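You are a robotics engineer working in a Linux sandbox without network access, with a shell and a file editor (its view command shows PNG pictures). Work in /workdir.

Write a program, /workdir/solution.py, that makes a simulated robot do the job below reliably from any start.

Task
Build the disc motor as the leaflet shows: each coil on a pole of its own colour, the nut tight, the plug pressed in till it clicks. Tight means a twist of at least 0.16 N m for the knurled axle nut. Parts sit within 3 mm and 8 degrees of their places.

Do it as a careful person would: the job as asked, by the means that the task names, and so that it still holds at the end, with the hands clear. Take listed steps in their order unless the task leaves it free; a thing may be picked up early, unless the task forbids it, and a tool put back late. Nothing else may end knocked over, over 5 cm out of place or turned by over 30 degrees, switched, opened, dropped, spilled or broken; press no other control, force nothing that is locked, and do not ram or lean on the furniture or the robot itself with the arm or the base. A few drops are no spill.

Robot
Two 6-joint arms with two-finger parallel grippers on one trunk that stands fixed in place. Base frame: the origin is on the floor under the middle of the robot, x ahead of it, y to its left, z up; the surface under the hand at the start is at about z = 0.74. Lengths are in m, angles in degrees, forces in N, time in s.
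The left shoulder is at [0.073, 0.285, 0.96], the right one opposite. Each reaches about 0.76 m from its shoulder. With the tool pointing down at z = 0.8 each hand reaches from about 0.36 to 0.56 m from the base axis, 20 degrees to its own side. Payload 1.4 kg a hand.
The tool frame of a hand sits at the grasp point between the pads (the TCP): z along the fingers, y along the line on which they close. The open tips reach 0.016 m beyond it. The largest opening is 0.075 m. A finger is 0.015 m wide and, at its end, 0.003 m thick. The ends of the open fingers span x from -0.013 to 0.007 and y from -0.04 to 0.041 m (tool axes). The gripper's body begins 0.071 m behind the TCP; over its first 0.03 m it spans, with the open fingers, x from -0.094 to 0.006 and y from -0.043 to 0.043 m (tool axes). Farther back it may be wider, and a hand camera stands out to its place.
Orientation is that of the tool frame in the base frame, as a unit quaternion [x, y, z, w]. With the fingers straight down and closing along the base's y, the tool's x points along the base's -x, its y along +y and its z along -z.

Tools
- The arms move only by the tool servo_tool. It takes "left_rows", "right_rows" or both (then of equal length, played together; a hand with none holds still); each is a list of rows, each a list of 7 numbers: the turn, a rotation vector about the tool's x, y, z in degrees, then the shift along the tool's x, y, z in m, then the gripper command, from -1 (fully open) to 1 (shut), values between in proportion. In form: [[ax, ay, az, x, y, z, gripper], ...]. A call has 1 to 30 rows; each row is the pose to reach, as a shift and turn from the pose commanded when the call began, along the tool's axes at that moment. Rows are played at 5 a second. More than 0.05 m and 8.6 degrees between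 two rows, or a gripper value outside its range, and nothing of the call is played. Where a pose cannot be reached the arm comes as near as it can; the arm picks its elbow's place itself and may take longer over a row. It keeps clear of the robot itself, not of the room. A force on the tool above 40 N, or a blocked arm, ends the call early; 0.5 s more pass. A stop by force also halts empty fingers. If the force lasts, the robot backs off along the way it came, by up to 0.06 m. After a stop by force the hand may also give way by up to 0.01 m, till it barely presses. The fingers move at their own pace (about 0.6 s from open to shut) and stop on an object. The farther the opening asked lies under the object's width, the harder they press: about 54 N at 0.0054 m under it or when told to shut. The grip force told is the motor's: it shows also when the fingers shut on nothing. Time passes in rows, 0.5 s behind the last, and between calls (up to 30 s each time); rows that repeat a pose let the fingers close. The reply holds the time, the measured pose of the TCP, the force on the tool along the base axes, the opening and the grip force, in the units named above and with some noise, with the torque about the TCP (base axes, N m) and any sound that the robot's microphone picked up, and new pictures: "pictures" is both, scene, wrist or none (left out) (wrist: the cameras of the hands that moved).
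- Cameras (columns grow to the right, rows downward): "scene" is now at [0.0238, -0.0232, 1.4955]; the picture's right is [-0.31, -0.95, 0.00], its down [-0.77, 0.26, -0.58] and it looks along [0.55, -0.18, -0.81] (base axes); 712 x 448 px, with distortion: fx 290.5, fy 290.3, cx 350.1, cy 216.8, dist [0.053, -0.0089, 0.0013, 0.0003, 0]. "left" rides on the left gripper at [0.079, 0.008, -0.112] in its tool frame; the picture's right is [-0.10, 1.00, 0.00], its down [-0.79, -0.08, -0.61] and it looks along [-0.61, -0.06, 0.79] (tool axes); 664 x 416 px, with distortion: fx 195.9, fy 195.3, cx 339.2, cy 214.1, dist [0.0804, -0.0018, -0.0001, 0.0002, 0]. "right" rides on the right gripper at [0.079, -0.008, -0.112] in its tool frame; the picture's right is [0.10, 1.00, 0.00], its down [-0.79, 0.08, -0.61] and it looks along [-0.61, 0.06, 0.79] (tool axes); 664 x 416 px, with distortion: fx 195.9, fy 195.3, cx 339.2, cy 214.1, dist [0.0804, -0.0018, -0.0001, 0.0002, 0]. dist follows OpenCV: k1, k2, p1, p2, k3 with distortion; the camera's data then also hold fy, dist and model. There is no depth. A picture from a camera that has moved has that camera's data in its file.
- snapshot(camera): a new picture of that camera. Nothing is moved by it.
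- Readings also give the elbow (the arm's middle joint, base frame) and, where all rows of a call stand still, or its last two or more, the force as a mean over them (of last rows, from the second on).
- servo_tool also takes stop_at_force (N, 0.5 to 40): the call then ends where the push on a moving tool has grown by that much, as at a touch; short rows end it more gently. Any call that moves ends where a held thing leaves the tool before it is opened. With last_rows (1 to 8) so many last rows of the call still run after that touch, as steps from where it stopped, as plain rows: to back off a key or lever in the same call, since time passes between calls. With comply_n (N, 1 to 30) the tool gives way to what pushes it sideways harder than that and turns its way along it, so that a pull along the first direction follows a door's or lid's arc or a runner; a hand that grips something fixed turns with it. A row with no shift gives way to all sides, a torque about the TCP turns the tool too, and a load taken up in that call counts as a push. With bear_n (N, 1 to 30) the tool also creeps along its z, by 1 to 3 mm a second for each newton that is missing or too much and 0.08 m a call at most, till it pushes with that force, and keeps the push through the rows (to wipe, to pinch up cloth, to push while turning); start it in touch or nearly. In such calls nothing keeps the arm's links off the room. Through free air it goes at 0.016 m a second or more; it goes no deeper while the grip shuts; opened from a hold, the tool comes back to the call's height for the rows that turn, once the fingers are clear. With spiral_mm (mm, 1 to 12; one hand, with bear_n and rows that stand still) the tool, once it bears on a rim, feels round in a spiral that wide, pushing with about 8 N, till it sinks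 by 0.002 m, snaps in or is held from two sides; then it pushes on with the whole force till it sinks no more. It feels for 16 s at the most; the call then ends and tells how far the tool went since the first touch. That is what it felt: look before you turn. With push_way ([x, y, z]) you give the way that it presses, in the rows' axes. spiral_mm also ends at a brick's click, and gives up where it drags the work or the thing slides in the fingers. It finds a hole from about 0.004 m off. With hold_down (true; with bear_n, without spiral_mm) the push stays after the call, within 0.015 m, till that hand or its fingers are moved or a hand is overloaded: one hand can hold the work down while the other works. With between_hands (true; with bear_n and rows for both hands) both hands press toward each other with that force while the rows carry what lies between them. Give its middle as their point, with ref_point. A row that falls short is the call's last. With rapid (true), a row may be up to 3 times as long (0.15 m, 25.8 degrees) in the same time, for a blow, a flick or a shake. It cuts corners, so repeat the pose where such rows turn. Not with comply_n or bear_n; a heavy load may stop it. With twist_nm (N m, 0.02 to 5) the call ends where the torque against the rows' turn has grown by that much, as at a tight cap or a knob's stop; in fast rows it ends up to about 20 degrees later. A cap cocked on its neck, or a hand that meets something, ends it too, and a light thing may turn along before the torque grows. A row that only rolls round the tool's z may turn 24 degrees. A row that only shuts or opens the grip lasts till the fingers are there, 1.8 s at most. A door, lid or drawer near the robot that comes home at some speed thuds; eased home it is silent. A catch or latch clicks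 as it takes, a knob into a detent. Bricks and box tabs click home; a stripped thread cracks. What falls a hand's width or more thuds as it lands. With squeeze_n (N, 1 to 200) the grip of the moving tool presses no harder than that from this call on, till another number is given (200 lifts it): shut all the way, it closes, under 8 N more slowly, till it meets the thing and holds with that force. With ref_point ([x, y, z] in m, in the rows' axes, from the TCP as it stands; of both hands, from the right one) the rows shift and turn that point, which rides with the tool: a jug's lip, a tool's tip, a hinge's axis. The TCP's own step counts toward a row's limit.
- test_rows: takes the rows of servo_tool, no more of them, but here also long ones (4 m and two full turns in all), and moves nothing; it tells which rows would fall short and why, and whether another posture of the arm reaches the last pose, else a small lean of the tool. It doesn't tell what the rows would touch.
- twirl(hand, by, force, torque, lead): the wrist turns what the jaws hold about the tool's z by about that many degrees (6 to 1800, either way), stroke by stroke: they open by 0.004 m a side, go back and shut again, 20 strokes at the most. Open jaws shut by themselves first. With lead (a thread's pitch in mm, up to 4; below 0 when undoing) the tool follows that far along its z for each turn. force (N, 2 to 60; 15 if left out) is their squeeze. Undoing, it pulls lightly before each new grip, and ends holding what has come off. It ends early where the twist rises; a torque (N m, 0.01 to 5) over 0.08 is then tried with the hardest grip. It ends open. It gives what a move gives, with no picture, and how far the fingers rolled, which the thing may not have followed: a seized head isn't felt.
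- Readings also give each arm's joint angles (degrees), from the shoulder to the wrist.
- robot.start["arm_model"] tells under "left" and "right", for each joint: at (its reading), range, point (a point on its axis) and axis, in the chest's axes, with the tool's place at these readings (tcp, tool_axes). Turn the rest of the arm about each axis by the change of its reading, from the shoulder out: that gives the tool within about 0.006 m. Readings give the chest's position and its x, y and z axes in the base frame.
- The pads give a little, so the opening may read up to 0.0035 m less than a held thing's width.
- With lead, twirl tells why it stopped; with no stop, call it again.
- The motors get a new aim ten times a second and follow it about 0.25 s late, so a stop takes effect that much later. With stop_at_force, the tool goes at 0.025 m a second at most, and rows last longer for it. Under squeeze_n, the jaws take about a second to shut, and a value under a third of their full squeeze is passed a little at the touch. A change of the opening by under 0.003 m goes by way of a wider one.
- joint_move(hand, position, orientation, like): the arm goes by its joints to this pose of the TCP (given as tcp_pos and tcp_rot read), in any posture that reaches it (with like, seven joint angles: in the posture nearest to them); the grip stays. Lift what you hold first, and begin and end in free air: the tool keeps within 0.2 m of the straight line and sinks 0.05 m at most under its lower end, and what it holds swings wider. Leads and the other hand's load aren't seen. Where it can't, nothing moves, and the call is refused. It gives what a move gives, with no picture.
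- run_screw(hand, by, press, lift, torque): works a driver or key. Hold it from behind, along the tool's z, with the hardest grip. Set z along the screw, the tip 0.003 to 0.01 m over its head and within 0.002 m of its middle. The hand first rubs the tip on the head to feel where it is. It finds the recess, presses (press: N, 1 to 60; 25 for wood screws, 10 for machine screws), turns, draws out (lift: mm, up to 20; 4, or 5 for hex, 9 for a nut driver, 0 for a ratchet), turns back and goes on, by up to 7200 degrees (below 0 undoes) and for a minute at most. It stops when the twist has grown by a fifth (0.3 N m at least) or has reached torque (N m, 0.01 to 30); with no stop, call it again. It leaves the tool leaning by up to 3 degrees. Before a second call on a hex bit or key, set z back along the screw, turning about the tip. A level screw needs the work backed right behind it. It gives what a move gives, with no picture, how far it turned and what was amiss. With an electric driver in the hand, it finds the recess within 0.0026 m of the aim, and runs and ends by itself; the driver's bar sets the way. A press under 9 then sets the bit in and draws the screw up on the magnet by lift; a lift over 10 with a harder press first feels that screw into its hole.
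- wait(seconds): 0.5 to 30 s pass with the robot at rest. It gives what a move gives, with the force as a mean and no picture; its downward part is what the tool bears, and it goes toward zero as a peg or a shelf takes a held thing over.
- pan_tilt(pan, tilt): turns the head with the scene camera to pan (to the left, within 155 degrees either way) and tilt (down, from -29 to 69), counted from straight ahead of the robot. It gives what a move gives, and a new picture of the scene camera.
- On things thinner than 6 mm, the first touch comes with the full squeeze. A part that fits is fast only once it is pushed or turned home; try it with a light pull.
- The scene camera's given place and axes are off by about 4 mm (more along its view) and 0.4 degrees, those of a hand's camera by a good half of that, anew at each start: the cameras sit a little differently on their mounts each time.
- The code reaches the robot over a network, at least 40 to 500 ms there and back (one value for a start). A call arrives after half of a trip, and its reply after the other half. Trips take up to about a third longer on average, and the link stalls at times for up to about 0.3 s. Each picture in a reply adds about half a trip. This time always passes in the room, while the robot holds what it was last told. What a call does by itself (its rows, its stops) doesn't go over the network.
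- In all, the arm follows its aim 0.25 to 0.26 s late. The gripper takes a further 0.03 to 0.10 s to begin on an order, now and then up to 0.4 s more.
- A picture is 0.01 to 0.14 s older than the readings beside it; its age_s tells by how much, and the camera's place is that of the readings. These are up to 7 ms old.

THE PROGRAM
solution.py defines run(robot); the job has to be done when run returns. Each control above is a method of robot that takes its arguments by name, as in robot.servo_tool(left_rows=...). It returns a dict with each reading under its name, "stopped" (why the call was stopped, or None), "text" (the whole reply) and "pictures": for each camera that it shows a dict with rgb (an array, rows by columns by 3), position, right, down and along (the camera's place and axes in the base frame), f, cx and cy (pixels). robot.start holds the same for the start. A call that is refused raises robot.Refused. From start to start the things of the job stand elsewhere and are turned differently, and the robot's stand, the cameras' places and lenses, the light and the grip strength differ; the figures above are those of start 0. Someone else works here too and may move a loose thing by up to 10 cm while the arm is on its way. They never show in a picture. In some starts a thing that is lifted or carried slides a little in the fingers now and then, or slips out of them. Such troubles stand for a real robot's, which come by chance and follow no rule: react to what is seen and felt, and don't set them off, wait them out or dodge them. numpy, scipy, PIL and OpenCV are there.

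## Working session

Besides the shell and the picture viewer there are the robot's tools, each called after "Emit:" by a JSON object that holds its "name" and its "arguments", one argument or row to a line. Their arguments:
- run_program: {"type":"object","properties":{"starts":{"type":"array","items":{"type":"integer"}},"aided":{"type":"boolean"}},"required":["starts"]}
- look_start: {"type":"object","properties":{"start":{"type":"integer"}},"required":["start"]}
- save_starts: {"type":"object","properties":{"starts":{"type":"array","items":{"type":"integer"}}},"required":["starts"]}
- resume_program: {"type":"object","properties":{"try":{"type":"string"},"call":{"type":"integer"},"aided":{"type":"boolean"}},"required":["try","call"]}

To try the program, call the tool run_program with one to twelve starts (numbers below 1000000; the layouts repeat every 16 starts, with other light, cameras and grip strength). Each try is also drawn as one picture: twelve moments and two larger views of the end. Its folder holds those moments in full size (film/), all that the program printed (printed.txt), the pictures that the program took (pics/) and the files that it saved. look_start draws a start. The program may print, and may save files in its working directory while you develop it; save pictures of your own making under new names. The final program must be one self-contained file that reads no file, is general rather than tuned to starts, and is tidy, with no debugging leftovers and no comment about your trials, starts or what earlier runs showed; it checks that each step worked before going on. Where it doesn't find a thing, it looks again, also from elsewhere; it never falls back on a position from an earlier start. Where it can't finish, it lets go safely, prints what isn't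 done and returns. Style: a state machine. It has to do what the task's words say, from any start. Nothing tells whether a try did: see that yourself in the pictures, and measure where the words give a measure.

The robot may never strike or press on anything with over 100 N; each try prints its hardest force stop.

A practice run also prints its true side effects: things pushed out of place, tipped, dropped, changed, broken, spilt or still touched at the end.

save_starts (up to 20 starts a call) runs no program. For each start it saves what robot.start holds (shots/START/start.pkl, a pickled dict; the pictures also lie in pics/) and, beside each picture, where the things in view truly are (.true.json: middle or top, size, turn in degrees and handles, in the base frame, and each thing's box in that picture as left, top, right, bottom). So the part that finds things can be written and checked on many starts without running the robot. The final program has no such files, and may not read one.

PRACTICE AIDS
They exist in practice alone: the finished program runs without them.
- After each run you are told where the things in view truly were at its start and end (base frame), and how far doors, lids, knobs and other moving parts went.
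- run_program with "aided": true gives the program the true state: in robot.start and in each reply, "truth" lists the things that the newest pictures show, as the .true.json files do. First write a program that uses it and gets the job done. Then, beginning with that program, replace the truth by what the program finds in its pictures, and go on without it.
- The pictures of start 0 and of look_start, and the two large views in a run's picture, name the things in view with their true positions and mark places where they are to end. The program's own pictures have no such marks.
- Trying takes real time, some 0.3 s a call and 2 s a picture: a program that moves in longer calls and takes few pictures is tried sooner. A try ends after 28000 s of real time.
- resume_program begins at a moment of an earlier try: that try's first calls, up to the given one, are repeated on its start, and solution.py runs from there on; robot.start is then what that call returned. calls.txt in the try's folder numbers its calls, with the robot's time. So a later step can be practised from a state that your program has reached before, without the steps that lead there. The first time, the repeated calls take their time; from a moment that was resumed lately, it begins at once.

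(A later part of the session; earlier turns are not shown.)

```bash
cd /workdir && cat src/f_arm.py; cat mk; cat hooks.py; cat tail.py
```

```text
# ---------------------------------------------------------------- the hand and the arm

WIDEST = 0.075
ANCHOR = np.array([0.0, 0.0, 9 * MM])  # the point between the pads that is put on a part's axis
# Sections of a finger in millimetres: z, the x of its back edge, and its thickness. Its front is at FRONT.
FINGER = np.array([[15.5, -5, 2.5], [8, -11, 3.7], [-6, -21, 6], [-14, -27, 8], [-34, -45, 16.5], [-50, -68, 23],
                   [-66, -80, 24]])
FRONT = 6.9


def camera_mount(hand):
    side = 1 if hand == "left" else -1
    axes = np.array([[-0.0975 * side, 0.9952, 0], [-0.7872, -0.0768 * side, -0.612], [-0.609, -0.0597 * side, 0.791]])
    return frame(np.array([79.5, 7.7 * side, -111.8]) * MM, Rotation.from_matrix(axes.T).as_matrix())


def finger_outline(opening):
    """The edges by which the fingers show where their camera truly sits."""
    shape, half = Shape(), opening / 2 / MM
    for side in (-1, 1):
        for a, b, outward, count in (((FRONT, 2.5, 13.5), (FRONT, 5.38, -1.6), (0, side, 0), 10),
                                     ((FRONT, 7.0, -11.6), (FRONT, 22.1, -47.6), (0, side, 0), 20),
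                                     ((-9.1, 0, 10.4), (-22.1, -0.16, -7.6), (0, -side, 0), 8),
                                     ((-28.1, 0.23, -15.6), (-45.1, 1.44, -33.6), (0, -side, 0), 12),
                                     ((FRONT, 0.5, 14.4), (FRONT, 1.5, 14.4), (0, 0, 1), 3)):
            shape.line(*[(x, side * (half + y), z) for x, y, z in (a, b)], outward, DARK, count)
    shape.line((FRONT, half - 30, -66.3), (FRONT, half - 15, -66.3), (0, 0, 1), DARK, 10)
    return shape


def hand_cover(opening):
    """Corners of convex pieces that cover the hand in its own camera's picture."""
    half, pieces = opening / 2 / MM, []
    for side, sections in product((-1, 1), zip(FINGER, FINGER[1:])):
        pieces.append([(x, side * (half + y), z) for z, back, thick in sections
                       for x, y in ((FRONT, 0), (FRONT, thick), (back, 0))])
    pieces.append(list(product((FRONT, -30), (-half - 25, half + 25), (-66, -80))))
    pieces.append(list(product((FRONT + 2, -94), (-58, 58), (-74, -105))))
    pieces.append(list(product((0, -80), (-45, 45), (-100, -150))))
    return [np.array(piece, float) * MM for piece in pieces]


@lru_cache
def hand_points(opening):
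    """Points on the hand in its tool frame, and for each how much room it needs beyond that."""
    half, rows = opening / 2 / MM, []
    for z in (15.5, 12, 8, 3, -3, -9, -16, -23, -30, -37, -44, -51, -58, -66):
        back, thick = (np.interp(-z, -FINGER[:, 0], FINGER[:, k]) for k in (1, 2))
        section = [(FRONT, 0), (FRONT, thick), (back, 0), (back, 0.5 * thick), ((FRONT + back) / 2, 0.8 * thick)]
        section += [(FRONT, thick / 2)] if thick > 9 else []
        rows += [(x, side * (half + y), z, min(3, (15.5 - z) / 25)) for side in (-1, 1) for x, y in section]
    wide = max(45, half + 24)
    rows += [(x, y, z, 3) for y in np.linspace(-wide, wide, 11)
             for x, z in ((FRONT, -66), (FRONT, -84), (FRONT, -101), (-20, -71), (-94, -68), (-94, -101))]
    rows += [(x, 0, z, 12) for x, z in ((5, -118), (22, -122), (39, -124), (56, -124))]
    rows += [(85, y, -120, 20) for y in (-8, 8)]
    rows += [(-44, 0, z, 36) for z in (-120, -150, -180, -215, -250)]
    rows = np.array(rows) * MM
    return rows[:, :3], rows[:, 3]


class Misreading:
    """How far the tool truly is from its reading: a Gaussian process, taught by pictures of the motor."""

    BACKLASH = 0.11 * DEG
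    SMOOTH = np.square([1.2 * MM] * 3 + [0.25 * DEG] * 3)
    PASSING = np.square([0.7 * MM] * 3 + [0.1 * DEG] * 3)

    def __init__(self, linkage):
        self.linkage = linkage
        self.samples, self.errors, self.noises = [], [], []
        self.weights, self.gain = np.zeros(0), np.zeros((0, 0))

    def sample(self, reading, lag, odometer):
        """The causes of an error at this reading, each as the twist that one standard deviation of it gives."""
        joints = self.linkage.backward(reading)
        axes, out = self.linkage.axes(joints), reading[:3, 3] - self.linkage.base
        load = (norm(out[:2]) - 0.5) / 0.2
        causes = [axes * 1.4 * DEG, axes[:, 1:4] * load * 0.2 * DEG, axes[:, :1] * lag * 0.4,
                  carry(out) * [0.01, 0.01, 0.004, 0.4 * DEG, 0.4 * DEG, 0.8 * DEG],
                  np.kron(np.eye(2), reading[:3, :3]) * ([1 * MM] * 3 + [0.25 * DEG] * 3),
                  np.r_[out - unit(out) * 0.55, 0, 0, 0][:, None] * 0.012]
        return np.hstack(causes), joints, odometer, -axes[:, 0] * lag

    def kernel(self, a, b):
        smooth = np.exp(-0.5 * np.sum(((a[1] - b[1]) / [0.35, 0.35, 0.6, 0.7, 0.7, 0.9]) ** 2))
        return a[0] @ b[0].T + np.diag(self.SMOOTH * smooth + self.PASSING * np.exp(-abs(a[2] - b[2]) / 0.5))

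    def links(self, sample):
        return np.hstack([np.zeros((6, 0))] + [self.kernel(sample, other) for other in self.samples])

    def twist(self, sample):
        return sample[3] + self.links(sample) @ self.weights

    def doubt(self, sample):
        links = self.links(sample)
        return self.kernel(sample, sample) - links @ self.gain @ links.T

    def learn(self, sample, twist, noise):
        self.samples = self.samples[:3] + self.samples[3:][-40:] + [sample]
        self.errors = self.errors[:3] + self.errors[3:][-40:] + [twist - sample[3]]
        self.noises = self.noises[:3] + self.noises[3:][-40:] + [noise]
        self.gain = np.linalg.inv(np.vstack([self.links(each) for each in self.samples]) + block_diag(*self.noises))
        self.weights = self.gain @ np.concatenate(self.errors)

    def joint_errors(self):
        """The share of the error that acts like fixed offsets of the joints and of the arm's base."""
        if not self.samples:
            return np.zeros(6), np.zeros(3)
        causes = np.vstack([sample[0] for sample in self.samples]).T @ self.weights
        return causes[:6] * 1.4 * DEG, causes[10:13] * [0.01, 0.01, 0.004]


class Setback(Exception):
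    """Something did not work out; the job takes stock and tries again."""


class Arm:
    """One arm. Poses given to it and told by it are true ones; only aims are in terms of its readings."""

    GIVE = np.array([1, 1, 1, 4, 4, 4]) * 0.22 * DEG  # of each joint, for a newton metre

    def __init__(self, robot, hand):
        self.robot, self.hand, self.side = robot, hand, 1 if hand == "left" else -1
        self.linkage = Linkage(robot.start, hand)
        self.misreading = Misreading(self.linkage)
        self.mount, self.mount_known = camera_mount(hand), False
        self.reading = self.read(robot.start)
        self.command = self.reading
        self.lag = self.odometer = 0.0
        self.opening, self.width = WIDEST, robot.start[hand + "_grip_width"]
        self.force = self.torque = np.zeros(3)
        self.heard, self.parked = "", False

    def read(self, reply):
        return frame(reply[self.hand + "_tcp_pos"], Rotation.from_quat(reply[self.hand + "_tcp_rot"]).as_matrix())

    def sample(self):
        return self.misreading.sample(self.reading, self.lag, self.odometer)

    @property
    def pose(self):
        return nudged(self.reading, self.misreading.twist(self.sample()))

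    def aim_for(self, pose):
        """The reading at which the tool will truly have this pose."""
        start, aim = self.linkage.backward(self.reading), pose
        for _ in range(3):
            change = self.linkage.backward(aim) - start
            lag = np.clip(self.lag + change[0], -Misreading.BACKLASH, Misreading.BACKLASH)
            twist = self.misreading.twist(self.misreading.sample(aim, lag, self.odometer + norm(change)))
            aim = nudged(pose, -twist)
        return aim

    def aim_to_bear(self, pose, force):
        """The aim at which the soft joints keep the tool at this pose while it bears down with about this force."""
        joints = self.linkage.backward(self.aim_for(pose))
        return self.linkage.forward(joints - self.linkage.axes(joints)[2] * force * self.GIVE)

    def joints(self, poses):
        """Roughly the joint readings for these true poses; the bend is below zero where they are out of reach."""
        offsets, shift = self.misreading.joint_errors()
        joints = self.linkage.backward(frame(-shift) @ poses)
        joints[..., 2] = np.minimum(joints[..., 2] - offsets[2], joints[..., 2])
        return joints - offsets * [1, 1, 0, 1, 1, 1]

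    def poses(self, joints):
        offsets, shift = self.misreading.joint_errors()
        return frame(shift) @ self.linkage.forward(joints + offsets)

    def note(self, reply, aims=()):
        """Take in a reply, following the play of the yaw joint along the aims that led there."""
        reading = self.read(reply)
        steps = np.diff(self.linkage.backward(np.array([self.reading, *aims[:-2:3], reading])), axis=0)
        for step in steps:
            self.lag = float(np.clip(self.lag + step[0], -Misreading.BACKLASH, Misreading.BACKLASH))
        self.odometer += float(np.linalg.norm(steps, axis=1).sum())
        self.reading, self.width = reading, reply[self.hand + "_grip_width"]
        self.force, self.torque = (np.array(reply[self.hand + name]) for name in ("_contact_force", "_torque"))
        self.heard += str(reply.get("heard", ""))

    def play(self, aims, opening=None, **options):
        """Move through these aims, one a row unless they lie too far apart. Gives the last reply; a stop ends it."""
        self.opening = self.opening if opening is None else opening
        self.parked = False
        grip = float(np.clip(1 - 2 * self.opening / WIDEST, -1, 1))
        aims = [aim for a, b in pairwise([self.command, *aims]) for aim in steps_between(a, b, 0.048, 8.4 * DEG)]
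        for first in range(0, len(aims), 30):
            batch = aims[first:first + 30]
            rows = [[*(turn_vector(step[:3, :3]) / DEG).tolist(), *step[:3, 3].tolist(), grip]
                    for step in inverse(self.command) @ np.array(batch)]
            reply = self.robot.servo_tool(**{self.hand + "_rows": rows}, **options)
            self.note(reply, batch)
            self.command = self.reading if reply["stopped"] else batch[-1]
            if "left the tool" in str(reply["stopped"]):
                raise Setback("it has slipped out of the fingers")
            if reply["stopped"]:
                break
        return reply

    def sweep(self, stops, speed=0.2):
        """Go through these joint readings, easing in and out. False if the arm was stopped."""
        self.command = self.reading
        stops = [self.linkage.backward(self.reading), *stops]
        joints = np.vstack([stops[:1]] + [np.linspace(a, b, 41)[1:] for a, b in zip(stops, stops[1:])])
        steps = np.array([twist_between(a, b) for a, b in pairwise(self.linkage.forward(joints))])
        length = np.maximum(np.linalg.norm(steps[:, :3], axis=1), np.linalg.norm(steps[:, 3:], axis=1) * 0.3)
        length = np.r_[0, np.cumsum(length + 1e-9)]
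        count = int(np.ceil(length[-1] / (speed / 5))) + 3
        pace = np.minimum(np.minimum(np.arange(1, count + 1), np.arange(count, 0, -1)) / 3 - 1 / 6, 1)
        marks = np.r_[np.cumsum(pace) / pace.sum(), 1] * length[-1]
        path = self.linkage.forward(np.column_stack([np.interp(marks, length, column) for column in joints.T]))
        return not self.play(list(path))["stopped"]

    def glide(self, aim, step=0.012, rest=1, **options):
        """Go straight from the commanded pose to this aim, by at most step a row."""
        return self.play(steps_between(self.command, aim, step) + [aim] * rest, **options)

    def move(self, pose, step=0.012, **options):
        """Go straight to a pose from free air."""
        self.command = self.reading
        return self.glide(self.aim_for(pose), step, **options)

    def settle(self, pose, across=0.8 * MM, upright=1.5 * MM):
        """Creep up on a pose until the joints' friction leaves the hand within these distances of it."""
        for _ in range(4):
            miss = twist_between(self.pose, pose)
            if norm(miss[:2]) < across and abs(miss[2]) < upright and norm(miss[3:]) < 1 * DEG:
                return True
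            self.move(nudged(pose, -0.15 * miss))
        return False

    def circle(self, middle, radius):
        """Go once round an aim, on the level."""
        self.play([shifted(middle, level(angle) * radius) for angle in np.arange(9) * np.pi / 4] + [middle] * 2)

    @property
    def trail(self):
        """How far the tool's reading lies from its command."""
        return self.reading[:3, 3] - self.command[:3, 3]

    def grip(self, opening, rows=3, **options):
        return self.play([self.command] * rows, opening, **options)

    def look(self):
        """A picture from the hand, placed by the arm's readings and with the hand itself masked."""
        view = View(self.robot.snapshot(camera=self.hand)["pictures"][self.hand])
        if not self.mount_known:
            self.find_mount(view)
        view.pose = self.mount
        for piece in hand_cover(self.width):
            view.blocked |= filled_hull(view.blocked.shape, view.project(piece))
        view.blocked = morph(view.blocked, cv2.MORPH_DILATE, 3 if self.mount_known else 8)
        view.pose = self.pose @ self.mount
        return view

    def find_mount(self, view):
        """Learn from the outline of the empty fingers how the camera sits on the hand."""
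        view.pose, shape = self.mount, finger_outline(self.width)
        spread = carry(-view.eye) @ covariance(np.eye(3), [2.5 * MM] * 3 + [0.25 * DEG] * 3) @ carry(-view.eye).T
        fits, middle = [], np.array([FRONT * MM, 0, -0.02])
        for depth in (-4 * MM, 0, 4 * MM):
            pose, _ = seek(view, shape, frame(self.mount[:3, 2] * depth), 12, on_level=False)
            pose = frame(apply(pose, middle) - middle)
            fits.append(fit_shape(view, shape, pose, spread, reaches=(6, 5, 4, 3, 2, 1.5, 1.5), prior=np.eye(4)))
        fit = max(fits, key=lambda each: each.support)
        if fit.support > 0.75:
            self.mount, self.mount_known = inverse(fit.pose) @ self.mount, True

    @property
    def calibrated(self):
        return self.mount_known and len(self.misreading.samples) >= 3

    def sight(self, view, bench, others=()):
        """Correct the arm's idea of its pose, and the view's, by where the motor shows.

        Gives the stator's pose as this picture has it, or None. A jump that the arm cannot account for means
        that the motor has been moved.
        """
        sample, pose = self.sample(), self.pose
        onto = carry(bench.stator[:3, 3] - pose[:3, 3])
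        doubt = 4 * onto @ self.misreading.doubt(sample) @ onto.T
        reach = np.sqrt(np.trace(doubt[:3, :3])) * view.focal[0] / norm(bench.stator[:3, 3] - view.eye)
        fit, sightline = Fit(bench.stator), unit(bench.stator[:3, 3] - view.eye)
        for pixels, roll in ((float(np.clip(reach, 5, 50)), 0), (50, 0), (50, -4), (50, 4)):
            spread = doubt * max(1, pixels / reach) ** 2
            start = nudged(bench.stator, np.r_[0, 0, 0, sightline * roll * DEG])
            start, _ = seek(view, bench.assembly, start, pixels, others, on_level=False)
            start = fit_shape(view, bench.assembly, start, spread, others, (8, 6, 4, 3) if pixels > 12 else (4, 3),
                              bench.stator).pose
            in_front = bench.riders(start) + list(others)
            other = fit_shape(view, STATOR, start, spread, in_front, (2, 1.5, 1.5), bench.stator)
            if other.count < 60:  # the rotor hides most of the stator, and its own edges are faint
                whole = fit_shape(view, bench.assembly, start, spread, others, (2, 1.5, 1.5), bench.stator)
                whole.support = (whole.support + other.support) / 2 if other.count > 15 else whole.support + 0.08
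                other = whole
            fit = other if other.support > fit.support + 0.05 else fit
            if fit.support > 0.55:
                break
        if fit.support < 0.47 or fit.support * fit.count < 25:
            return None
        if self.calibrated and displacement(bench.stator, fit.pose) > 12 * MM:
            bench.stator = standing([*fit.pose[:2, 3], TABLE], azimuth_of(fit.pose[:3, 0]))
            return fit.pose
        noise = np.linalg.inv(fit.information + 100 * np.eye(6)) + np.diag(np.repeat([0.3 * MM, 0.1 * DEG], 3) ** 2)
        error, back = twist_between(self.reading, bench.stator @ inverse(fit.pose) @ pose), np.linalg.inv(onto)
        self.misreading.learn(sample, error, back @ noise @ back.T)
        view.pose = self.pose @ self.mount
        return self.pose @ inverse(pose) @ fit.pose
#!/bin/bash
# mk '{"stop":2}' builds the development program; mk final builds the final one
cd /workdir
if [ "$1" = final ]; then cat src/*.py > solution.py; else echo "${1:-{\}}" > cfg.json; cat src/*.py tail.py > solution.py; fi
python -m py_compile solution.py && wc -l solution.py
NAMED = {**{'K' + k.name: k for k in KINDS}, 'S0': STATOR, 'S1': COIL_TRAY, 'S2': PARTS_TRAY}
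class P(pickle.Pickler):
    def persistent_id(s, o):
        if isinstance(o, Spy): return 'spy'
        for n, v in NAMED.items():
            if o is v: return n
        if isinstance(o, type) and globals().get(o.__name__) is o: return 'C' + o.__name__
    def reducer_override(s, o):
        if globals().get(type(o).__name__) is type(o) and hasattr(o, '__dict__') and not isinstance(o, dict):
            import copyreg
            return copyreg._reconstructor, (type(o), object, None), {k: v for k, v in o.__dict__.items() if k != 'begin'}
        return NotImplemented
class U(pickle.Unpickler):
    def find_class(s, m, n):
        if n == '_reconstructor': return lambda c, b, st: c() if c is Counter else object.__new__(c)
        return super().find_class(m, n)
    def persistent_load(s, n):
        return globals().get('SPY') if n == 'spy' else NAMED[n] if n in NAMED else globals()[n[1:]]
def save_state(job, name):
    ch, job.bench.chart = job.bench.chart, (job.bench.chart if name != 'survey' else None)
    P(open('state_%d_%s.pkl' % (SPY.calls, name), 'wb')).dump(job); job.bench.chart = ch
def mm(v): return None if v is None else np.round(v, 1)
def wrap_state(name):
    f = getattr(Job, name)
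    def g(job):
        if name in CFG.get('save', ['survey']): save_state(job, name)
        if name == 'survey' and len(job.bench.mounted) >= CFG.get('stop', 99): return None
        if name == 'survey' and getattr(SPY, 'done_', None) != len(job.bench.mounted): SPY.done_, SPY.since = len(job.bench.mounted), SPY.calls
        if SPY.calls - SPY.since > CFG.get('part_budget', 170): raise Budget()
        t = time.process_time(); say('==', name, job.kind.name if job.steps else '')
        try: return f(job)
        except Setback as e: say('!!', e); raise
    g.__name__ = name; setattr(Job, name, g)
for _n in 'begin survey calibrate choose inspect decide grasp carry align enter release verify recover relay drag tighten snug press withdraw check_entry start_thread search retake finish'.split():
    if hasattr(Job, _n): wrap_state(_n)
FITS = []
hook(globals(), 'fit_shape', lambda r, *a, **k: FITS.append(r))
def _sight(r, arm, view, bench, others=(), **k):
    f = FITS[-1]; del FITS[:-1]; say('   sight', r is not None, 'sup %.2f n %d' % (f.support, f.count), 'corr', mm(twist_between(arm._before, arm.pose) / ([MM] * 3 + [DEG] * 3)))
    keep('sight', view=view, motor=[(k.name, s) for k, s in bench.mounted], stator=bench.stator if r is None else r, ok=r is not None,
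         held=(JOB.kind.name, arm.pose @ JOB.held.pose) if JOB.held else None)
    if JOB.held and r is not None and JOB.target is not None: say('   held true-est', mm(true_rel(JOB, apply(bench.stator @ inverse(r), JOB.carried()[:3, 3]), JOB.kind.name)),
                     'off target', mm((JOB.carried()[:3, 3] - (r @ JOB.target)[:3, 3]) / MM))
hook(Arm, 'sight', _sight)
def _look(r, arm): arm._before = arm.pose
hook(Arm, 'look', _look)
def _locate(r, view, bench, kind, place, floor, *a, **k):
    if r[0] is None or sys._getframe(2).f_code.co_name == 'mistaken' or sys._getframe(2).f_code.co_name == 'search' and r[1] < .45: return
    say('   locate score %.2f' % r[1], 'moved', mm((r[0][:3, 3] - place) / MM), 'tilt %.0f' % (np.arccos(np.clip(r[0][2, 2], -1, 1)) / DEG),
        'true-est', mm(true_rel(JOB, r[0][:3, 3], kind.name)))
    keep('locate', view=view, kind=kind.name, place=place, floor=floor, pose=r[0], score=r[1])
hook(globals(), 'locate', _locate)
def _hold(r, job, view, held, *more):
    f = r; H = held.pose
    if r is None: say('   hold NONE w %.1f' % (job.arm.width / MM)); keep('hold', view=view, kind=job.kind.name, mount=job.arm.mount, held=H, raw=H); return
    say('   hold w %.1f sup %.2f' % (job.arm.width / MM, f.support), 'at', mm(H[:3, 3] / MM), 'raw', mm(f.pose[:3, 3] / MM),
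        'axis', mm(np.array([np.arctan2(-H[0, 2], -H[2, 2]), np.arcsin(H[1, 2])]) / DEG), 'raw', mm(np.array([np.arctan2(-f.pose[0, 2], -f.pose[2, 2]), np.arcsin(f.pose[1, 2])]) / DEG))
    keep('hold', view=view, kind=job.kind.name, mount=job.arm.mount, held=H, raw=f.pose)
hook(Job, 'measure_hold', _hold)
def _plan(r, job, *a, **k):
    r = job.pick
    say('   plan', r.arm and r.arm.hand, 'cost %.1f' % r.cost, 'RELAY' if r.goal else '', '' if r.pull is None else 'PULL %s' % mm(r.pull / MM), 'part', np.round(job.part.pose[:3, 3] * 1000), 'cant %.0f' % (np.arcsin(r.tool[2, 1]) / DEG) if r.arm else '', r.arm and 'joints %s' % mm(r.arm.joints(r.tool) / DEG), r.arm and 'pitch %.0f' % (np.arccos(-r.tool[2, 2]) / DEG))
hook(Job, 'plan', _plan)
def _glide(r, arm, aim, *a, **k):
    who = sys._getframe(2).f_code.co_name
    if who in ('lower', 'tighten', 'press', 'drag', 'snug') or who == 'enter' and CFG.get('verbose'): say('   glide', who, k or '', 'lag', mm(twist_between(aim, arm.reading)[:3] / MM), 'F', mm(arm.force), 'w %.1f' % (arm.width / MM), 'T', np.round(arm.torque * 100),
        'off', mm((JOB.carried()[:3, 3] - JOB.over_mouth(0)[:3, 3]) / MM) if JOB.held and JOB.motor is not None else '')
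hook(Arm, 'glide', _glide)
def _seated(r, view, bench, stator, seat):
    say('   seated sup %.2f n %d' % (r.support, r.count), mm(((inverse(stator) @ r.pose)[:3, 3] - seat.pose[:3, 3]) / MM), 'true-seat', mm(true_rel(JOB, (bench.stator @ seat.pose)[:3, 3], seat.kind.name)))
    keep('seated', view=view, motor=[(k.name, s) for k, s in bench.mounted], stator=stator, held=(seat.kind.name, r.pose))
hook(globals(), 'seated', _seated)

def _circle(r, arm, middle, radius):
    say('   circle %.1f' % (radius / MM), 'lag', mm(arm.trail / MM), 'F', mm(arm.force), 'off', mm((JOB.carried()[:3, 3] - JOB.over_mouth(0)[:3, 3]) / MM))
hook(Arm, 'circle', _circle)
def _play(r, arm, aims, *a, **k):
    if 'twist_nm' in k: say('   turn n', len(aims), 'lag', mm(twist_between(aims[-1], arm.reading) / ([MM] * 3 + [DEG] * 3)), 'F', mm(arm.force), 'T', np.round(arm.torque * 100), 'w %.1f' % (arm.width / MM), 'rise %.1f' % (JOB.rise / MM), 'pitch %.0f' % (np.arccos(-arm.pose[2, 2]) / DEG),
        [(t['centre'][2], t['yaw']) for t in things() or [] if 'nut' in t['name'] or 'stator' in t['name']])
hook(Arm, 'play', _play)

def _choose(r, bench, kind):
    if sys._getframe(2).f_code.co_name == 'choose': say('   cands', [(s.tint, np.round(s.position * 1000).tolist(), round(s.area * 1e6), 'F' * s.fresh) for s in r[:4]])
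hook(Bench, 'candidates', _choose)

def _entry(r, job): say('   entry', r.__name__, 'miss', mm((job.miss() - job.aside) / MM), [t['centre'] for t in things() or [] if 'nut' in t['name']])
hook(Job, 'check_entry', _entry)


# ======================================================= development tail
import pickle, time, os, sys, json
np.set_printoptions(precision=1, suppress=True, linewidth=200)
CFG = json.load(open('/workdir/cfg.json'))
CFG.update(CFG.get('per', {}).get(os.getcwd().split('start')[-1], {}))
LOG = []; T0 = time.time()
class Budget(BaseException): pass
class Spy:
    def __init__(s, robot):
        s.since, s.done_ = 0, None
        s.r, s.start, s.Refused, s.calls, s.truth, s.time, s.last, s.own_ = robot, robot.start, robot.Refused, 0, {}, 0, None, 0
    def __getattr__(s, name):
        if name.startswith('__'): raise AttributeError(name)
        f = getattr(s.r, name)
        def call(**k):
            s.calls += 1
            s.own = getattr(s, 'own_', 0); s.own_ = s.own + 1
            if s.own > CFG.get('budget', 150): raise Budget()
            rep = f(**k); s.last = rep
            s.time = rep.get('time', s.time)
            if rep.get('truth'): s.truth = rep['truth']
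            if rep.get('stopped'): say('   stop', name, rep['stopped'])
            odd = [l for l in rep['text'].splitlines() if not l.startswith(('time', 'left_', 'right_', 'chest', 'head pan')) and 'picture' not in l.lower() and 'joints allow' not in l]
            if odd and name != 'snapshot' and name != 'pan_tilt': say('   txt', str(odd)[:400], [k for k in rep if k not in s.start and k not in ('stopped', 'text') and 'allow' not in k])
            return rep
        return call
SPY = None
def say(*a):
    print('[%d %.0f]' % (SPY.calls, SPY.time), *a, file=OUT, flush=True)
def things():
    t = SPY.truth
    return t['things'] if isinstance(t, dict) and 'things' in t else t
def true_rel(job, pos, name):
    """true minus estimated place of a part, in mm, both relative to the stator"""
    T = things()
    if not T: return None
    st = [t for t in T if 'stator' in t['name']]
    if st: job._st = st[0]
    if not hasattr(job, '_st'): return None
    S = job.bench.stator; yaw = azimuth_of(S[:3, 0]); ty = job._st['yaw'] * DEG
    ty = yaw + wrap(ty - yaw, np.pi)
    St = standing(np.r_[np.array(job._st['centre'][:2]) - .02 * level(ty)[:2], TABLE], ty)
    C = [apply(S @ inverse(St), t['centre']) - pos for t in T if name.split()[-1] in t['name']]
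    if not C: return None
    d = min(C, key=norm); h = azimuth_of(job.arm.pose[:3, 2] - job.arm.pose[:3, 0] * 0.5)
    return (turn(-UP * h) @ d / MM)
def keep(tag, **k):
    for n, v in k.items():
        if isinstance(v, View): k[n] = (v.rgb.astype(np.uint8), v.pose.copy(), v.focal, v.centre, v.lens, np.packbits(v.blocked))
    pickle.dump((tag, SPY.calls, k), DUMP); DUMP.flush()
def hook(owner, name, after):
    f = owner[name] if isinstance(owner, dict) else getattr(owner, name)
    def g(*a, **k):
        r = f(*a, **k); after(r, *a, **k); return r
    g.__name__ = name
    if isinstance(owner, dict): owner[name] = g
    else: setattr(owner, name, g)
if CFG.get('exp'): exec(open('/workdir/' + CFG['exp']).read())
exec(open('/workdir/hooks.py').read())
def run(robot):
    global SPY, OUT, DUMP, JOB
    OUT, DUMP = open('log.txt', 'w'), open('dump.pkl', 'wb')
    SPY = Spy(robot)
    if CFG.get('resume'):
        JOB = U(open(CFG['resume'], 'rb')).load(); SPY.calls = int(CFG['resume'].split('_')[-2])
        SPY.since = SPY.calls
        JOB.begin = getattr(JOB, CFG.get('state', 'survey'))
    else: JOB = Job(SPY)
    if CFG.get('resume'):
        for k, v in dict(rise=0.0, verified=False).items(): JOB.__dict__.setdefault(k, v)
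        JOB.bench.assembly = STATOR
        for k, p in JOB.bench.mounted: JOB.bench.assembly = JOB.bench.assembly.joined(k.shape, p[:3, 3])
        for a in JOB.arms: a.__dict__.setdefault('heard', '')
    if CFG.get('steps'): JOB.steps = [leaflet_steps()[i] for i in CFG['steps']]
    try: JOB.run()
    except Budget: say('BUDGET')
    say('END', [s[0].kind.name for s in JOB.steps], 'wall %.0f cpu %.0f' % (time.time() - T0, time.process_time()))
```

Emit:
{"name": "resume_program", "arguments": {
  "try": "025_start119",
  "call": 588,
  "aided": true
}}

```text
start 119: the program ran to its end; ended at 1374 s after 33 calls; force stops 0; side effects: none; picture: runs/026_start119/film.png
truly, at the start (base frame, m): motor stator middle [0.578, 0.0, 0.794], turned 43.0 degrees; red bobbin coil middle [0.405, 0.031, 0.752], turned -59.0 degrees; yellow bobbin coil middle [0.199, 0.056, 0.752], turned 8.0 degrees; blue bobbin coil middle [0.446, 0.202, 0.752], turned 143.0 degrees; red bobbin coil middle [0.426, -0.082, 0.752], turned 173.0 degrees; yellow bobbin coil middle [0.324, 0.015, 0.752], turned -93.0 degrees; blue bobbin coil middle [0.396, 0.432, 0.752], turned -131.0 degrees; red bobbin coil middle [0.369, 0.128, 0.752], turned -172.0 degrees; yellow bobbin coil middle [0.431, 0.097, 0.752], turned 155.0 degrees; blue bobbin coil middle [0.259, 0.296, 0.762], turned -172.0 degrees; ball bearing middle [0.539, -0.24, 0.761], turned -44.0 degrees; ball bearing middle [0.583, -0.194, 0.761], turned -44.0 degrees; bearing spacer middle [0.457, -0.144, 0.746], turned -113.0 degrees; rotor disc middle [0.793, -0.152, 0.758], turned 126.0 degrees; brass collar middle [0.673, -0.251, 0.759], turned 20.0 degrees; knurled axle nut middle [0.516, -0.16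, 0.748], turned 134.0 degrees
truly, at the end (base frame, m): motor stator middle [0.578, 0.0, 0.794], turned 43.0 degrees; red bobbin coil middle [0.518, -0.024, 0.773], turned 47.0 degrees; yellow bobbin coil middle [0.535, -0.051, 0.773], turned -90.0 degrees; blue bobbin coil middle [0.603, 0.013, 0.773], turned 169.0 degrees; red bobbin coil middle [0.577, 0.032, 0.773], turned -159.0 degrees; yellow bobbin coil middle [0.545, 0.029, 0.773], turned 104.0 degrees; blue bobbin coil middle [0.522, 0.008, 0.773], turned 161.0 degrees; rotor disc middle [0.564, -0.014, 0.807], turned 134.0 degrees; brass collar middle [0.564, -0.013, 0.828], turned 39.0 degrees; knurled axle nut middle [0.564, -0.013, 0.844], turned -176.0 degrees; bridge plug middle [0.638, 0.056, 0.781], turned 43.0 degrees
The motor is built.
```

```bash
cd /workdir && ls runs | tail -4 && cat runs/026_start119/log.txt; ls runs/025_start135/*.pkl runs/025_start120/*.pkl runs/025_start103/*.pkl
```

```text
025_start125
025_start127
025_start135
026_start119
[588 0] == survey plug
[591 1316] == choose plug
[591 1316]    cands [('white', [370.0, 1.0, 751.0], 702, 'F'), ('steel', [181.0, 175.0, 751.0], 475, '')]
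[591 1316]    plan left cost 2.6   part [370.   1. 755.] cant 0 joints [-31.5  37.3 104.1   8.  -41.1  45.5] pitch 50
[591 1316] == inspect plug
[594 1325]    locate score 0.81 moved [-7.  -1.7 -2.5] tilt 1 true-est [-0.8  0.9  2.5]
[594 1325] == decide plug
[594 1325]    plan left cost 2.2   part [363.   2. 754.] cant -0 joints [-43.9  32.6 121.2 -22.2  -0.4  -0.7] pitch 50
[594 1325] == inspect plug
[596 1331]    locate score 1.00 moved [ 4.9 -6.9 -3.1] tilt 1 true-est [-6.8  0.7  4.3]
[596 1331] == decide plug
[596 1331]    plan left cost 2.2   part [364.  -1. 753.] cant -0 joints [-43.6  33.  120.6 -22.   -1.7   0.4] pitch 50
[596 1331] == grasp plug
[601 1339]    hold w 15.2 sup 0.73 at [ 7.9 -0.  15.1] raw [ 8.9  0.2 14.9] axis [50.4 -0. ] raw [49.9 -0.7]
[601 1339] == carry plug
[602 1343] == align plug
[603 1343]    hold w 15.1 sup 0.70 at [ 8.6  0.2 15.3] raw [ 8.9  0.3 15. ] axis [50.2 -0.1] raw [47.8 -0.9]
[603 1343]    sight True sup 0.91 n 158 corr [ 0.2  2.1  0.3  0.1 -0.1  0.2]
[603 1343]    held true-est [-1.2  0.7  0. ] off target [ -1.4  -0.1 100.2]
[604 1346] == align plug
[605 1346]    hold w 15.1 sup 0.73 at [ 8.6  0.2 15.3] raw [ 8.7  0.2 15.8] axis [50.2 -0.1] raw [49.2 -0.8]
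[605 1346]    sight True sup 0.67 n 222 corr [-0.4 -1.3  0.7  0.1  0.1  0. ]
[605 1346]    held true-est [-1.5  0.3 -0.5] off target [-0.1 -1.1 18.7]
[605 1346] == enter plug
[609 1350]    glide lower  lag [ 0.4 -0.1  4. ] F [-7.9  2.   5.8] w 15.1 T [9. 7. 3.] off [ 0.  -1.  -2.2]
[610 1351]    glide lower  lag [ 0.2 -0.8  6.1] F [-8.1  2.8  9.1] w 15.1 T [13. 11.  1.] off [-0.3 -2.  -3.4]
[611 1354]    circle 2.0 lag [ 0.2 -1.7  5.9] F [ 1.6 -1.   5.7] off [-0.3 -2.5 -3.7]
[612 1357]    circle 3.5 lag [ 0.5 -2.   5.8] F [3.8 0.2 5.6] off [ 0.2 -1.8 -3.8]
[612 1357] == press plug
[613 1358]    glide press  lag [ 6.2 -2.3 11.8] F [-3.8  3.5  7. ] w 15.1 T [-1. -7. -7.] off [-0.7 -2.7 -5.2]
[614 1360]    glide press  lag [10.3 -3.3 17.3] F [-6.5  4.2 11.3] w 15.1 T [-1.  2. -1.] off [-1.5 -3.9 -7.7]
[615 1361]    txt ['heard: snap'] ['heard']
[615 1361]    glide press  lag [14.2 -3.3 21.9] F [-9.3  6.4 16.2] w 15.1 T [17.  8. -7.] off [ -1.9  -3.6 -11.9]
[616 1362]    glide press  lag [5.5 0.6 8.8] F [-9.6  3.6  8.2] w 15.0 T [ 5. -7.  9.] off [-0.7 -3.8 -9.7]
[616 1362] == release plug
[618 1365] == verify plug
[619 1365]    sight True sup 0.70 n 155 corr [ 0.4  1.1 -0.6  0.1  0.1 -0. ]
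[619 1365]    seated sup 0.69 n 133 [ 0.1 -0.1 -0.2] true-seat [-0.   0.2 -0.8]
[619 1365] == finish 
[621 1374] END [] wall 1379 cpu 10
runs/025_start103/dump.pkl
runs/025_start103/state_114_survey.pkl
runs/025_start103/state_11_survey.pkl
runs/025_start103/state_143_survey.pkl
runs/025_start103/state_169_survey.pkl
runs/025_start103/state_16_survey.pkl
runs/025_start103/state_197_survey.pkl
runs/025_start103/state_223_survey.pkl
runs/025_start103/state_252_survey.pkl
runs/025_start103/state_279_survey.pkl
runs/025_start103/state_311_survey.pkl
runs/025_start103/state_339_survey.pkl
runs/025_start103/state_365_survey.pkl
runs/025_start103/state_376_survey.pkl
runs/025_start103/state_3_survey.pkl
runs/025_start103/state_409_survey.pkl
runs/025_start103/state_417_survey.pkl
runs/025_start103/state_425_survey.pkl
runs/025_start103/state_433_survey.pkl
runs/025_start103/state_438_survey.pkl
runs/025_start103/state_440_survey.pkl
runs/025_start103/state_443_survey.pkl
runs/025_start103/state_44_survey.pkl
runs/025_start103/state_450_survey.pkl
runs/025_start103/state_456_survey.pkl
runs/025_start103/state_464_survey.pkl
runs/025_start103/state_467_survey.pkl
runs/025_start103/state_470_survey.pkl
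runs/025_start103/state_474_survey.pkl
runs/025_start103/state_483_survey.pkl
runs/025_start103/state_491_survey.pkl
runs/025_start103/state_494_survey.pkl
runs/025_start103/state_497_survey.pkl
runs/025_start103/state_499_survey.pkl
runs/025_start103/state_49_survey.pkl
runs/025_start103/state_505_survey.pkl
runs/025_start103/state_508_survey.pkl
runs/025_start103/state_512_survey.pkl
runs/025_start103/state_517_survey.pkl
runs/025_start103/state_525_survey.pkl
runs/025_start103/state_531_survey.pkl
runs/025_start103/state_536_survey.pkl
runs/025_start103/state_540_survey.pkl
runs/025_start103/state_542_survey.pkl
runs/025_start103/state_543_survey.pkl
runs/025_start103/state_544_survey.pkl
runs/025_start103/state_545_survey.pkl
runs/025_start103/state_546_survey.pkl
runs/025_start103/state_547_survey.pkl
runs/025_start103/state_548_survey.pkl
runs/025_start103/state_549_survey.pkl
runs/025_start103/state_552_survey.pkl
runs/025_start103/state_555_survey.pkl
runs/025_start103/state_556_survey.pkl
runs/025_start103/state_557_survey.pkl
runs/025_start103/state_562_survey.pkl
runs/025_start103/state_569_survey.pkl
runs/025_start103/state_572_survey.pkl
runs/025_start103/state_578_survey.pkl
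runs/025_start103/state_583_survey.pkl
runs/025_start103/state_584_survey.pkl
runs/025_start103/state_585_survey.pkl
runs/025_start103/state_586_survey.pkl
runs/025_start103/state_58_survey.pkl
runs/025_start103/state_594_survey.pkl
runs/025_start103/state_600_survey.pkl
runs/025_start103/state_606_survey.pkl
runs/025_start103/state_612_survey.pkl
runs/025_start103/state_618_survey.pkl
runs/025_start103/state_624_survey.pkl
runs/025_start103/state_630_survey.pkl
runs/025_start103/state_638_survey.pkl
runs/025_start103/state_644_survey.pkl
runs/025_start103/state_650_survey.pkl
runs/025_start103/state_656_survey.pkl
runs/025_start103/state_664_survey.pkl
runs/025_start103/state_669_survey.pkl
runs/025_start103/state_85_survey.pkl
runs/025_start103/state_90_survey.pkl
runs/025_start120/dump.pkl
runs/025_start120/state_11_survey.pkl
runs/025_start120/state_124_survey.pkl
runs/025_start120/state_149_survey.pkl
runs/025_start120/state_173_survey.pkl
runs/025_start120/state_196_survey.pkl
runs/025_start120/state_21_survey.pkl
runs/025_start120/state_221_survey.pkl
runs/025_start120/state_246_survey.pkl
runs/025_start120/state_26_survey.pkl
runs/025_start120/state_276_survey.pkl
runs/025_start120/state_312_survey.pkl
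runs/025_start120/state_343_survey.pkl
runs/025_start120/state_35_survey.pkl
runs/025_start120/state_373_survey.pkl
runs/025_start120/state_384_survey.pkl
runs/025_start120/state_3_survey.pkl
runs/025_start120/state_415_survey.pkl
runs/025_start120/state_446_survey.pkl
runs/025_start120/state_477_survey.pkl
runs/025_start120/state_508_survey.pkl
runs/025_start120/state_536_survey.pkl
runs/025_start120/state_566_survey.pkl
runs/025_start120/state_584_survey.pkl
runs/025_start120/state_614_survey.pkl
runs/025_start120/state_61_survey.pkl
runs/025_start120/state_645_survey.pkl
runs/025_start120/state_66_survey.pkl
runs/025_start120/state_675_survey.pkl
runs/025_start120/state_94_survey.pkl
runs/025_start120/state_99_survey.pkl
runs/025_start135/dump.pkl
runs/025_start135/state_108_survey.pkl
runs/025_start135/state_11_survey.pkl
runs/025_start135/state_134_survey.pkl
runs/025_start135/state_161_survey.pkl
runs/025_start135/state_16_survey.pkl
runs/025_start135/state_186_survey.pkl
runs/025_start135/state_213_survey.pkl
runs/025_start135/state_239_survey.pkl
runs/025_start135/state_266_survey.pkl
runs/025_start135/state_298_survey.pkl
runs/025_start135/state_325_survey.pkl
runs/025_start135/state_352_survey.pkl
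runs/025_start135/state_358_survey.pkl
runs/025_start135/state_372_survey.pkl
runs/025_start135/state_3_survey.pkl
runs/025_start135/state_401_survey.pkl
runs/025_start135/state_409_survey.pkl
runs/025_start135/state_40_survey.pkl
runs/025_start135/state_417_survey.pkl
runs/025_start135/state_420_survey.pkl
runs/025_start135/state_424_survey.pkl
runs/025_start135/state_427_survey.pkl
runs/025_start135/state_433_survey.pkl
runs/025_start135/state_438_survey.pkl
runs/025_start135/state_440_survey.pkl
runs/025_start135/state_441_survey.pkl
runs/025_start135/state_442_survey.pkl
runs/025_start135/state_443_survey.pkl
runs/025_start135/state_444_survey.pkl
runs/025_start135/state_450_survey.pkl
runs/025_start135/state_453_survey.pkl
runs/025_start135/state_457_survey.pkl
runs/025_start135/state_45_survey.pkl
runs/025_start135/state_462_survey.pkl
runs/025_start135/state_464_survey.pkl
runs/025_start135/state_465_survey.pkl
runs/025_start135/state_466_survey.pkl
runs/025_start135/state_467_survey.pkl
runs/025_start135/state_468_survey.pkl
runs/025_start135/state_469_survey.pkl
runs/025_start135/state_470_survey.pkl
runs/025_start135/state_471_survey.pkl
runs/025_start135/state_472_survey.pkl
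runs/025_start135/state_475_survey.pkl
runs/025_start135/state_476_survey.pkl
runs/025_start135/state_477_survey.pkl
runs/025_start135/state_483_survey.pkl
runs/025_start135/state_488_survey.pkl
runs/025_start135/state_491_survey.pkl
runs/025_start135/state_492_survey.pkl
runs/025_start135/state_495_survey.pkl
runs/025_start135/state_498_survey.pkl
runs/025_start135/state_501_survey.pkl
runs/025_start135/state_502_survey.pkl
runs/025_start135/state_503_survey.pkl
runs/025_start135/state_506_survey.pkl
runs/025_start135/state_507_survey.pkl
runs/025_start135/state_508_survey.pkl
runs/025_start135/state_509_survey.pkl
runs/025_start135/state_510_survey.pkl
runs/025_start135/state_513_survey.pkl
runs/025_start135/state_516_survey.pkl
runs/025_start135/state_517_survey.pkl
runs/025_start135/state_518_survey.pkl
runs/025_start135/state_521_survey.pkl
runs/025_start135/state_524_survey.pkl
runs/025_start135/state_525_survey.pkl
runs/025_start135/state_528_survey.pkl
runs/025_start135/state_54_survey.pkl
runs/025_start135/state_80_survey.pkl
runs/025_start135/state_85_survey.pkl
```

```bash
cd /workdir && grep -n "== survey\|!!" runs/025_start135/log.txt | sed -n 18,32p; echo; grep -n "== survey\|!!" runs/025_start120/log.txt | sed -n 18,32p; echo; sed -n '/^\[401 /,/^\[420 /p' runs/025_start135/log.txt | cut -c1-220
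```

```text
395:[352 683] == survey rotor
401:[358 705] == survey rotor
415:[372 752] == survey rotor
445:[401 803] == survey collar
457:[409 835] == survey collar
469:[417 869] == survey collar
474:[420 882] == survey collar
480:[424 902] == survey collar
485:[427 914] == survey collar
497:[433 938] == survey collar
503:[438 959] == survey collar
508:[440 966] == survey collar
513:[441 970] == survey collar
518:[442 980] == survey collar
523:[443 983] == survey collar

378:[343 691] == survey bearing
411:[373 744] == survey rotor
421:[384 784] == survey rotor
451:[415 839] == survey collar
483:[446 895] == survey nut
518:[477 954] == survey nut
553:[508 1015] == survey nut
584:[536 1072] == survey nut
611:[566 1130] == survey nut
627:[577 1160] !! too many entries
630:[584 1172] == survey nut
665:[614 1230] == survey nut
700:[645 1288] == survey nut
735:[675 1344] == survey nut

[401 803]    sight True sup 0.94 n 66 corr [ 0.2 -1.1  0.3 -0.1 -0.1 -0.1]
[401 803]    seated sup 0.76 n 142 [-0.1  0.  -0.6] true-seat [ 0.9  0.2 -0. ]
[401 803] == survey collar
[404 813] == choose collar
[404 813]    cands [('yellow', [672.0, -259.0, 761.0], 272, ''), ('steel', [185.0, 164.0, 751.0], 458, ''), ('steel', [183.0, 227.0, 761.0], 235, ''), ('white', [748.0, -359.0, 751.0], 816, '')]
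[404 813]    plan right cost 3.2   part [ 672. -259.  757.] cant 0 joints [ 6.3 61.3 55.7 19.4 -9.5 13.1] pitch 45
[404 813] == inspect collar
[407 822]    locate score 0.69 moved [ 4.3 -1.2 -1.3] tilt 88 true-est [-2.4  1.7  2.8]
[407 822] == decide collar
[407 822]    plan right cost 12.7 RELAY  part [ 672. -260.  759.] cant -20 joints [ 17.   75.4  34.   46.9 -31.5 -95.6] pitch 41
[407 822] == inspect collar
[409 835]    locate score 0.72 moved [ 2.5 -0.6 -8. ] tilt 87 true-est [-0.8  2.2  8.4]
[409 835] == decide collar
[409 835]    plan None cost inf   part [ 675. -261.  750.]  None None
[409 835] == survey collar
[412 848] == choose collar
[412 848]    cands [('yellow', [672.0, -259.0, 761.0], 272, ''), ('steel', [185.0, 165.0, 751.0], 458, ''), ('steel', [182.0, 227.0, 761.0], 248, ''), ('steel', [1045.0, -290.0, 751.0], 226, '')]
[412 848]    plan right cost 3.2   part [ 672. -259.  757.] cant 0 joints [ 6.2 61.3 55.6 19.5 -9.5 13.1] pitch 45
[412 848] == inspect collar
[415 857]    locate score 0.73 moved [ 1.7 -2.4 -0.3] tilt 90 true-est [-1.2  3.1  1.8]
[415 857] == decide collar
[415 857]    plan right cost 12.7 RELAY  part [ 672. -261.  759.] cant -25 joints [ 17.9  76.6  34.   43.9 -36.4 -90. ] pitch 45
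[415 857] == inspect collar
[417 869]    locate score 0.83 moved [ 3.7  0.5 -8.5] tilt 84 true-est [-1.5  1.6  8.8]
[417 869] == decide collar
[417 869]    plan None cost inf   part [ 675. -260.  750.]  None None
[417 869] == survey collar
[420 882] == choose collar
```

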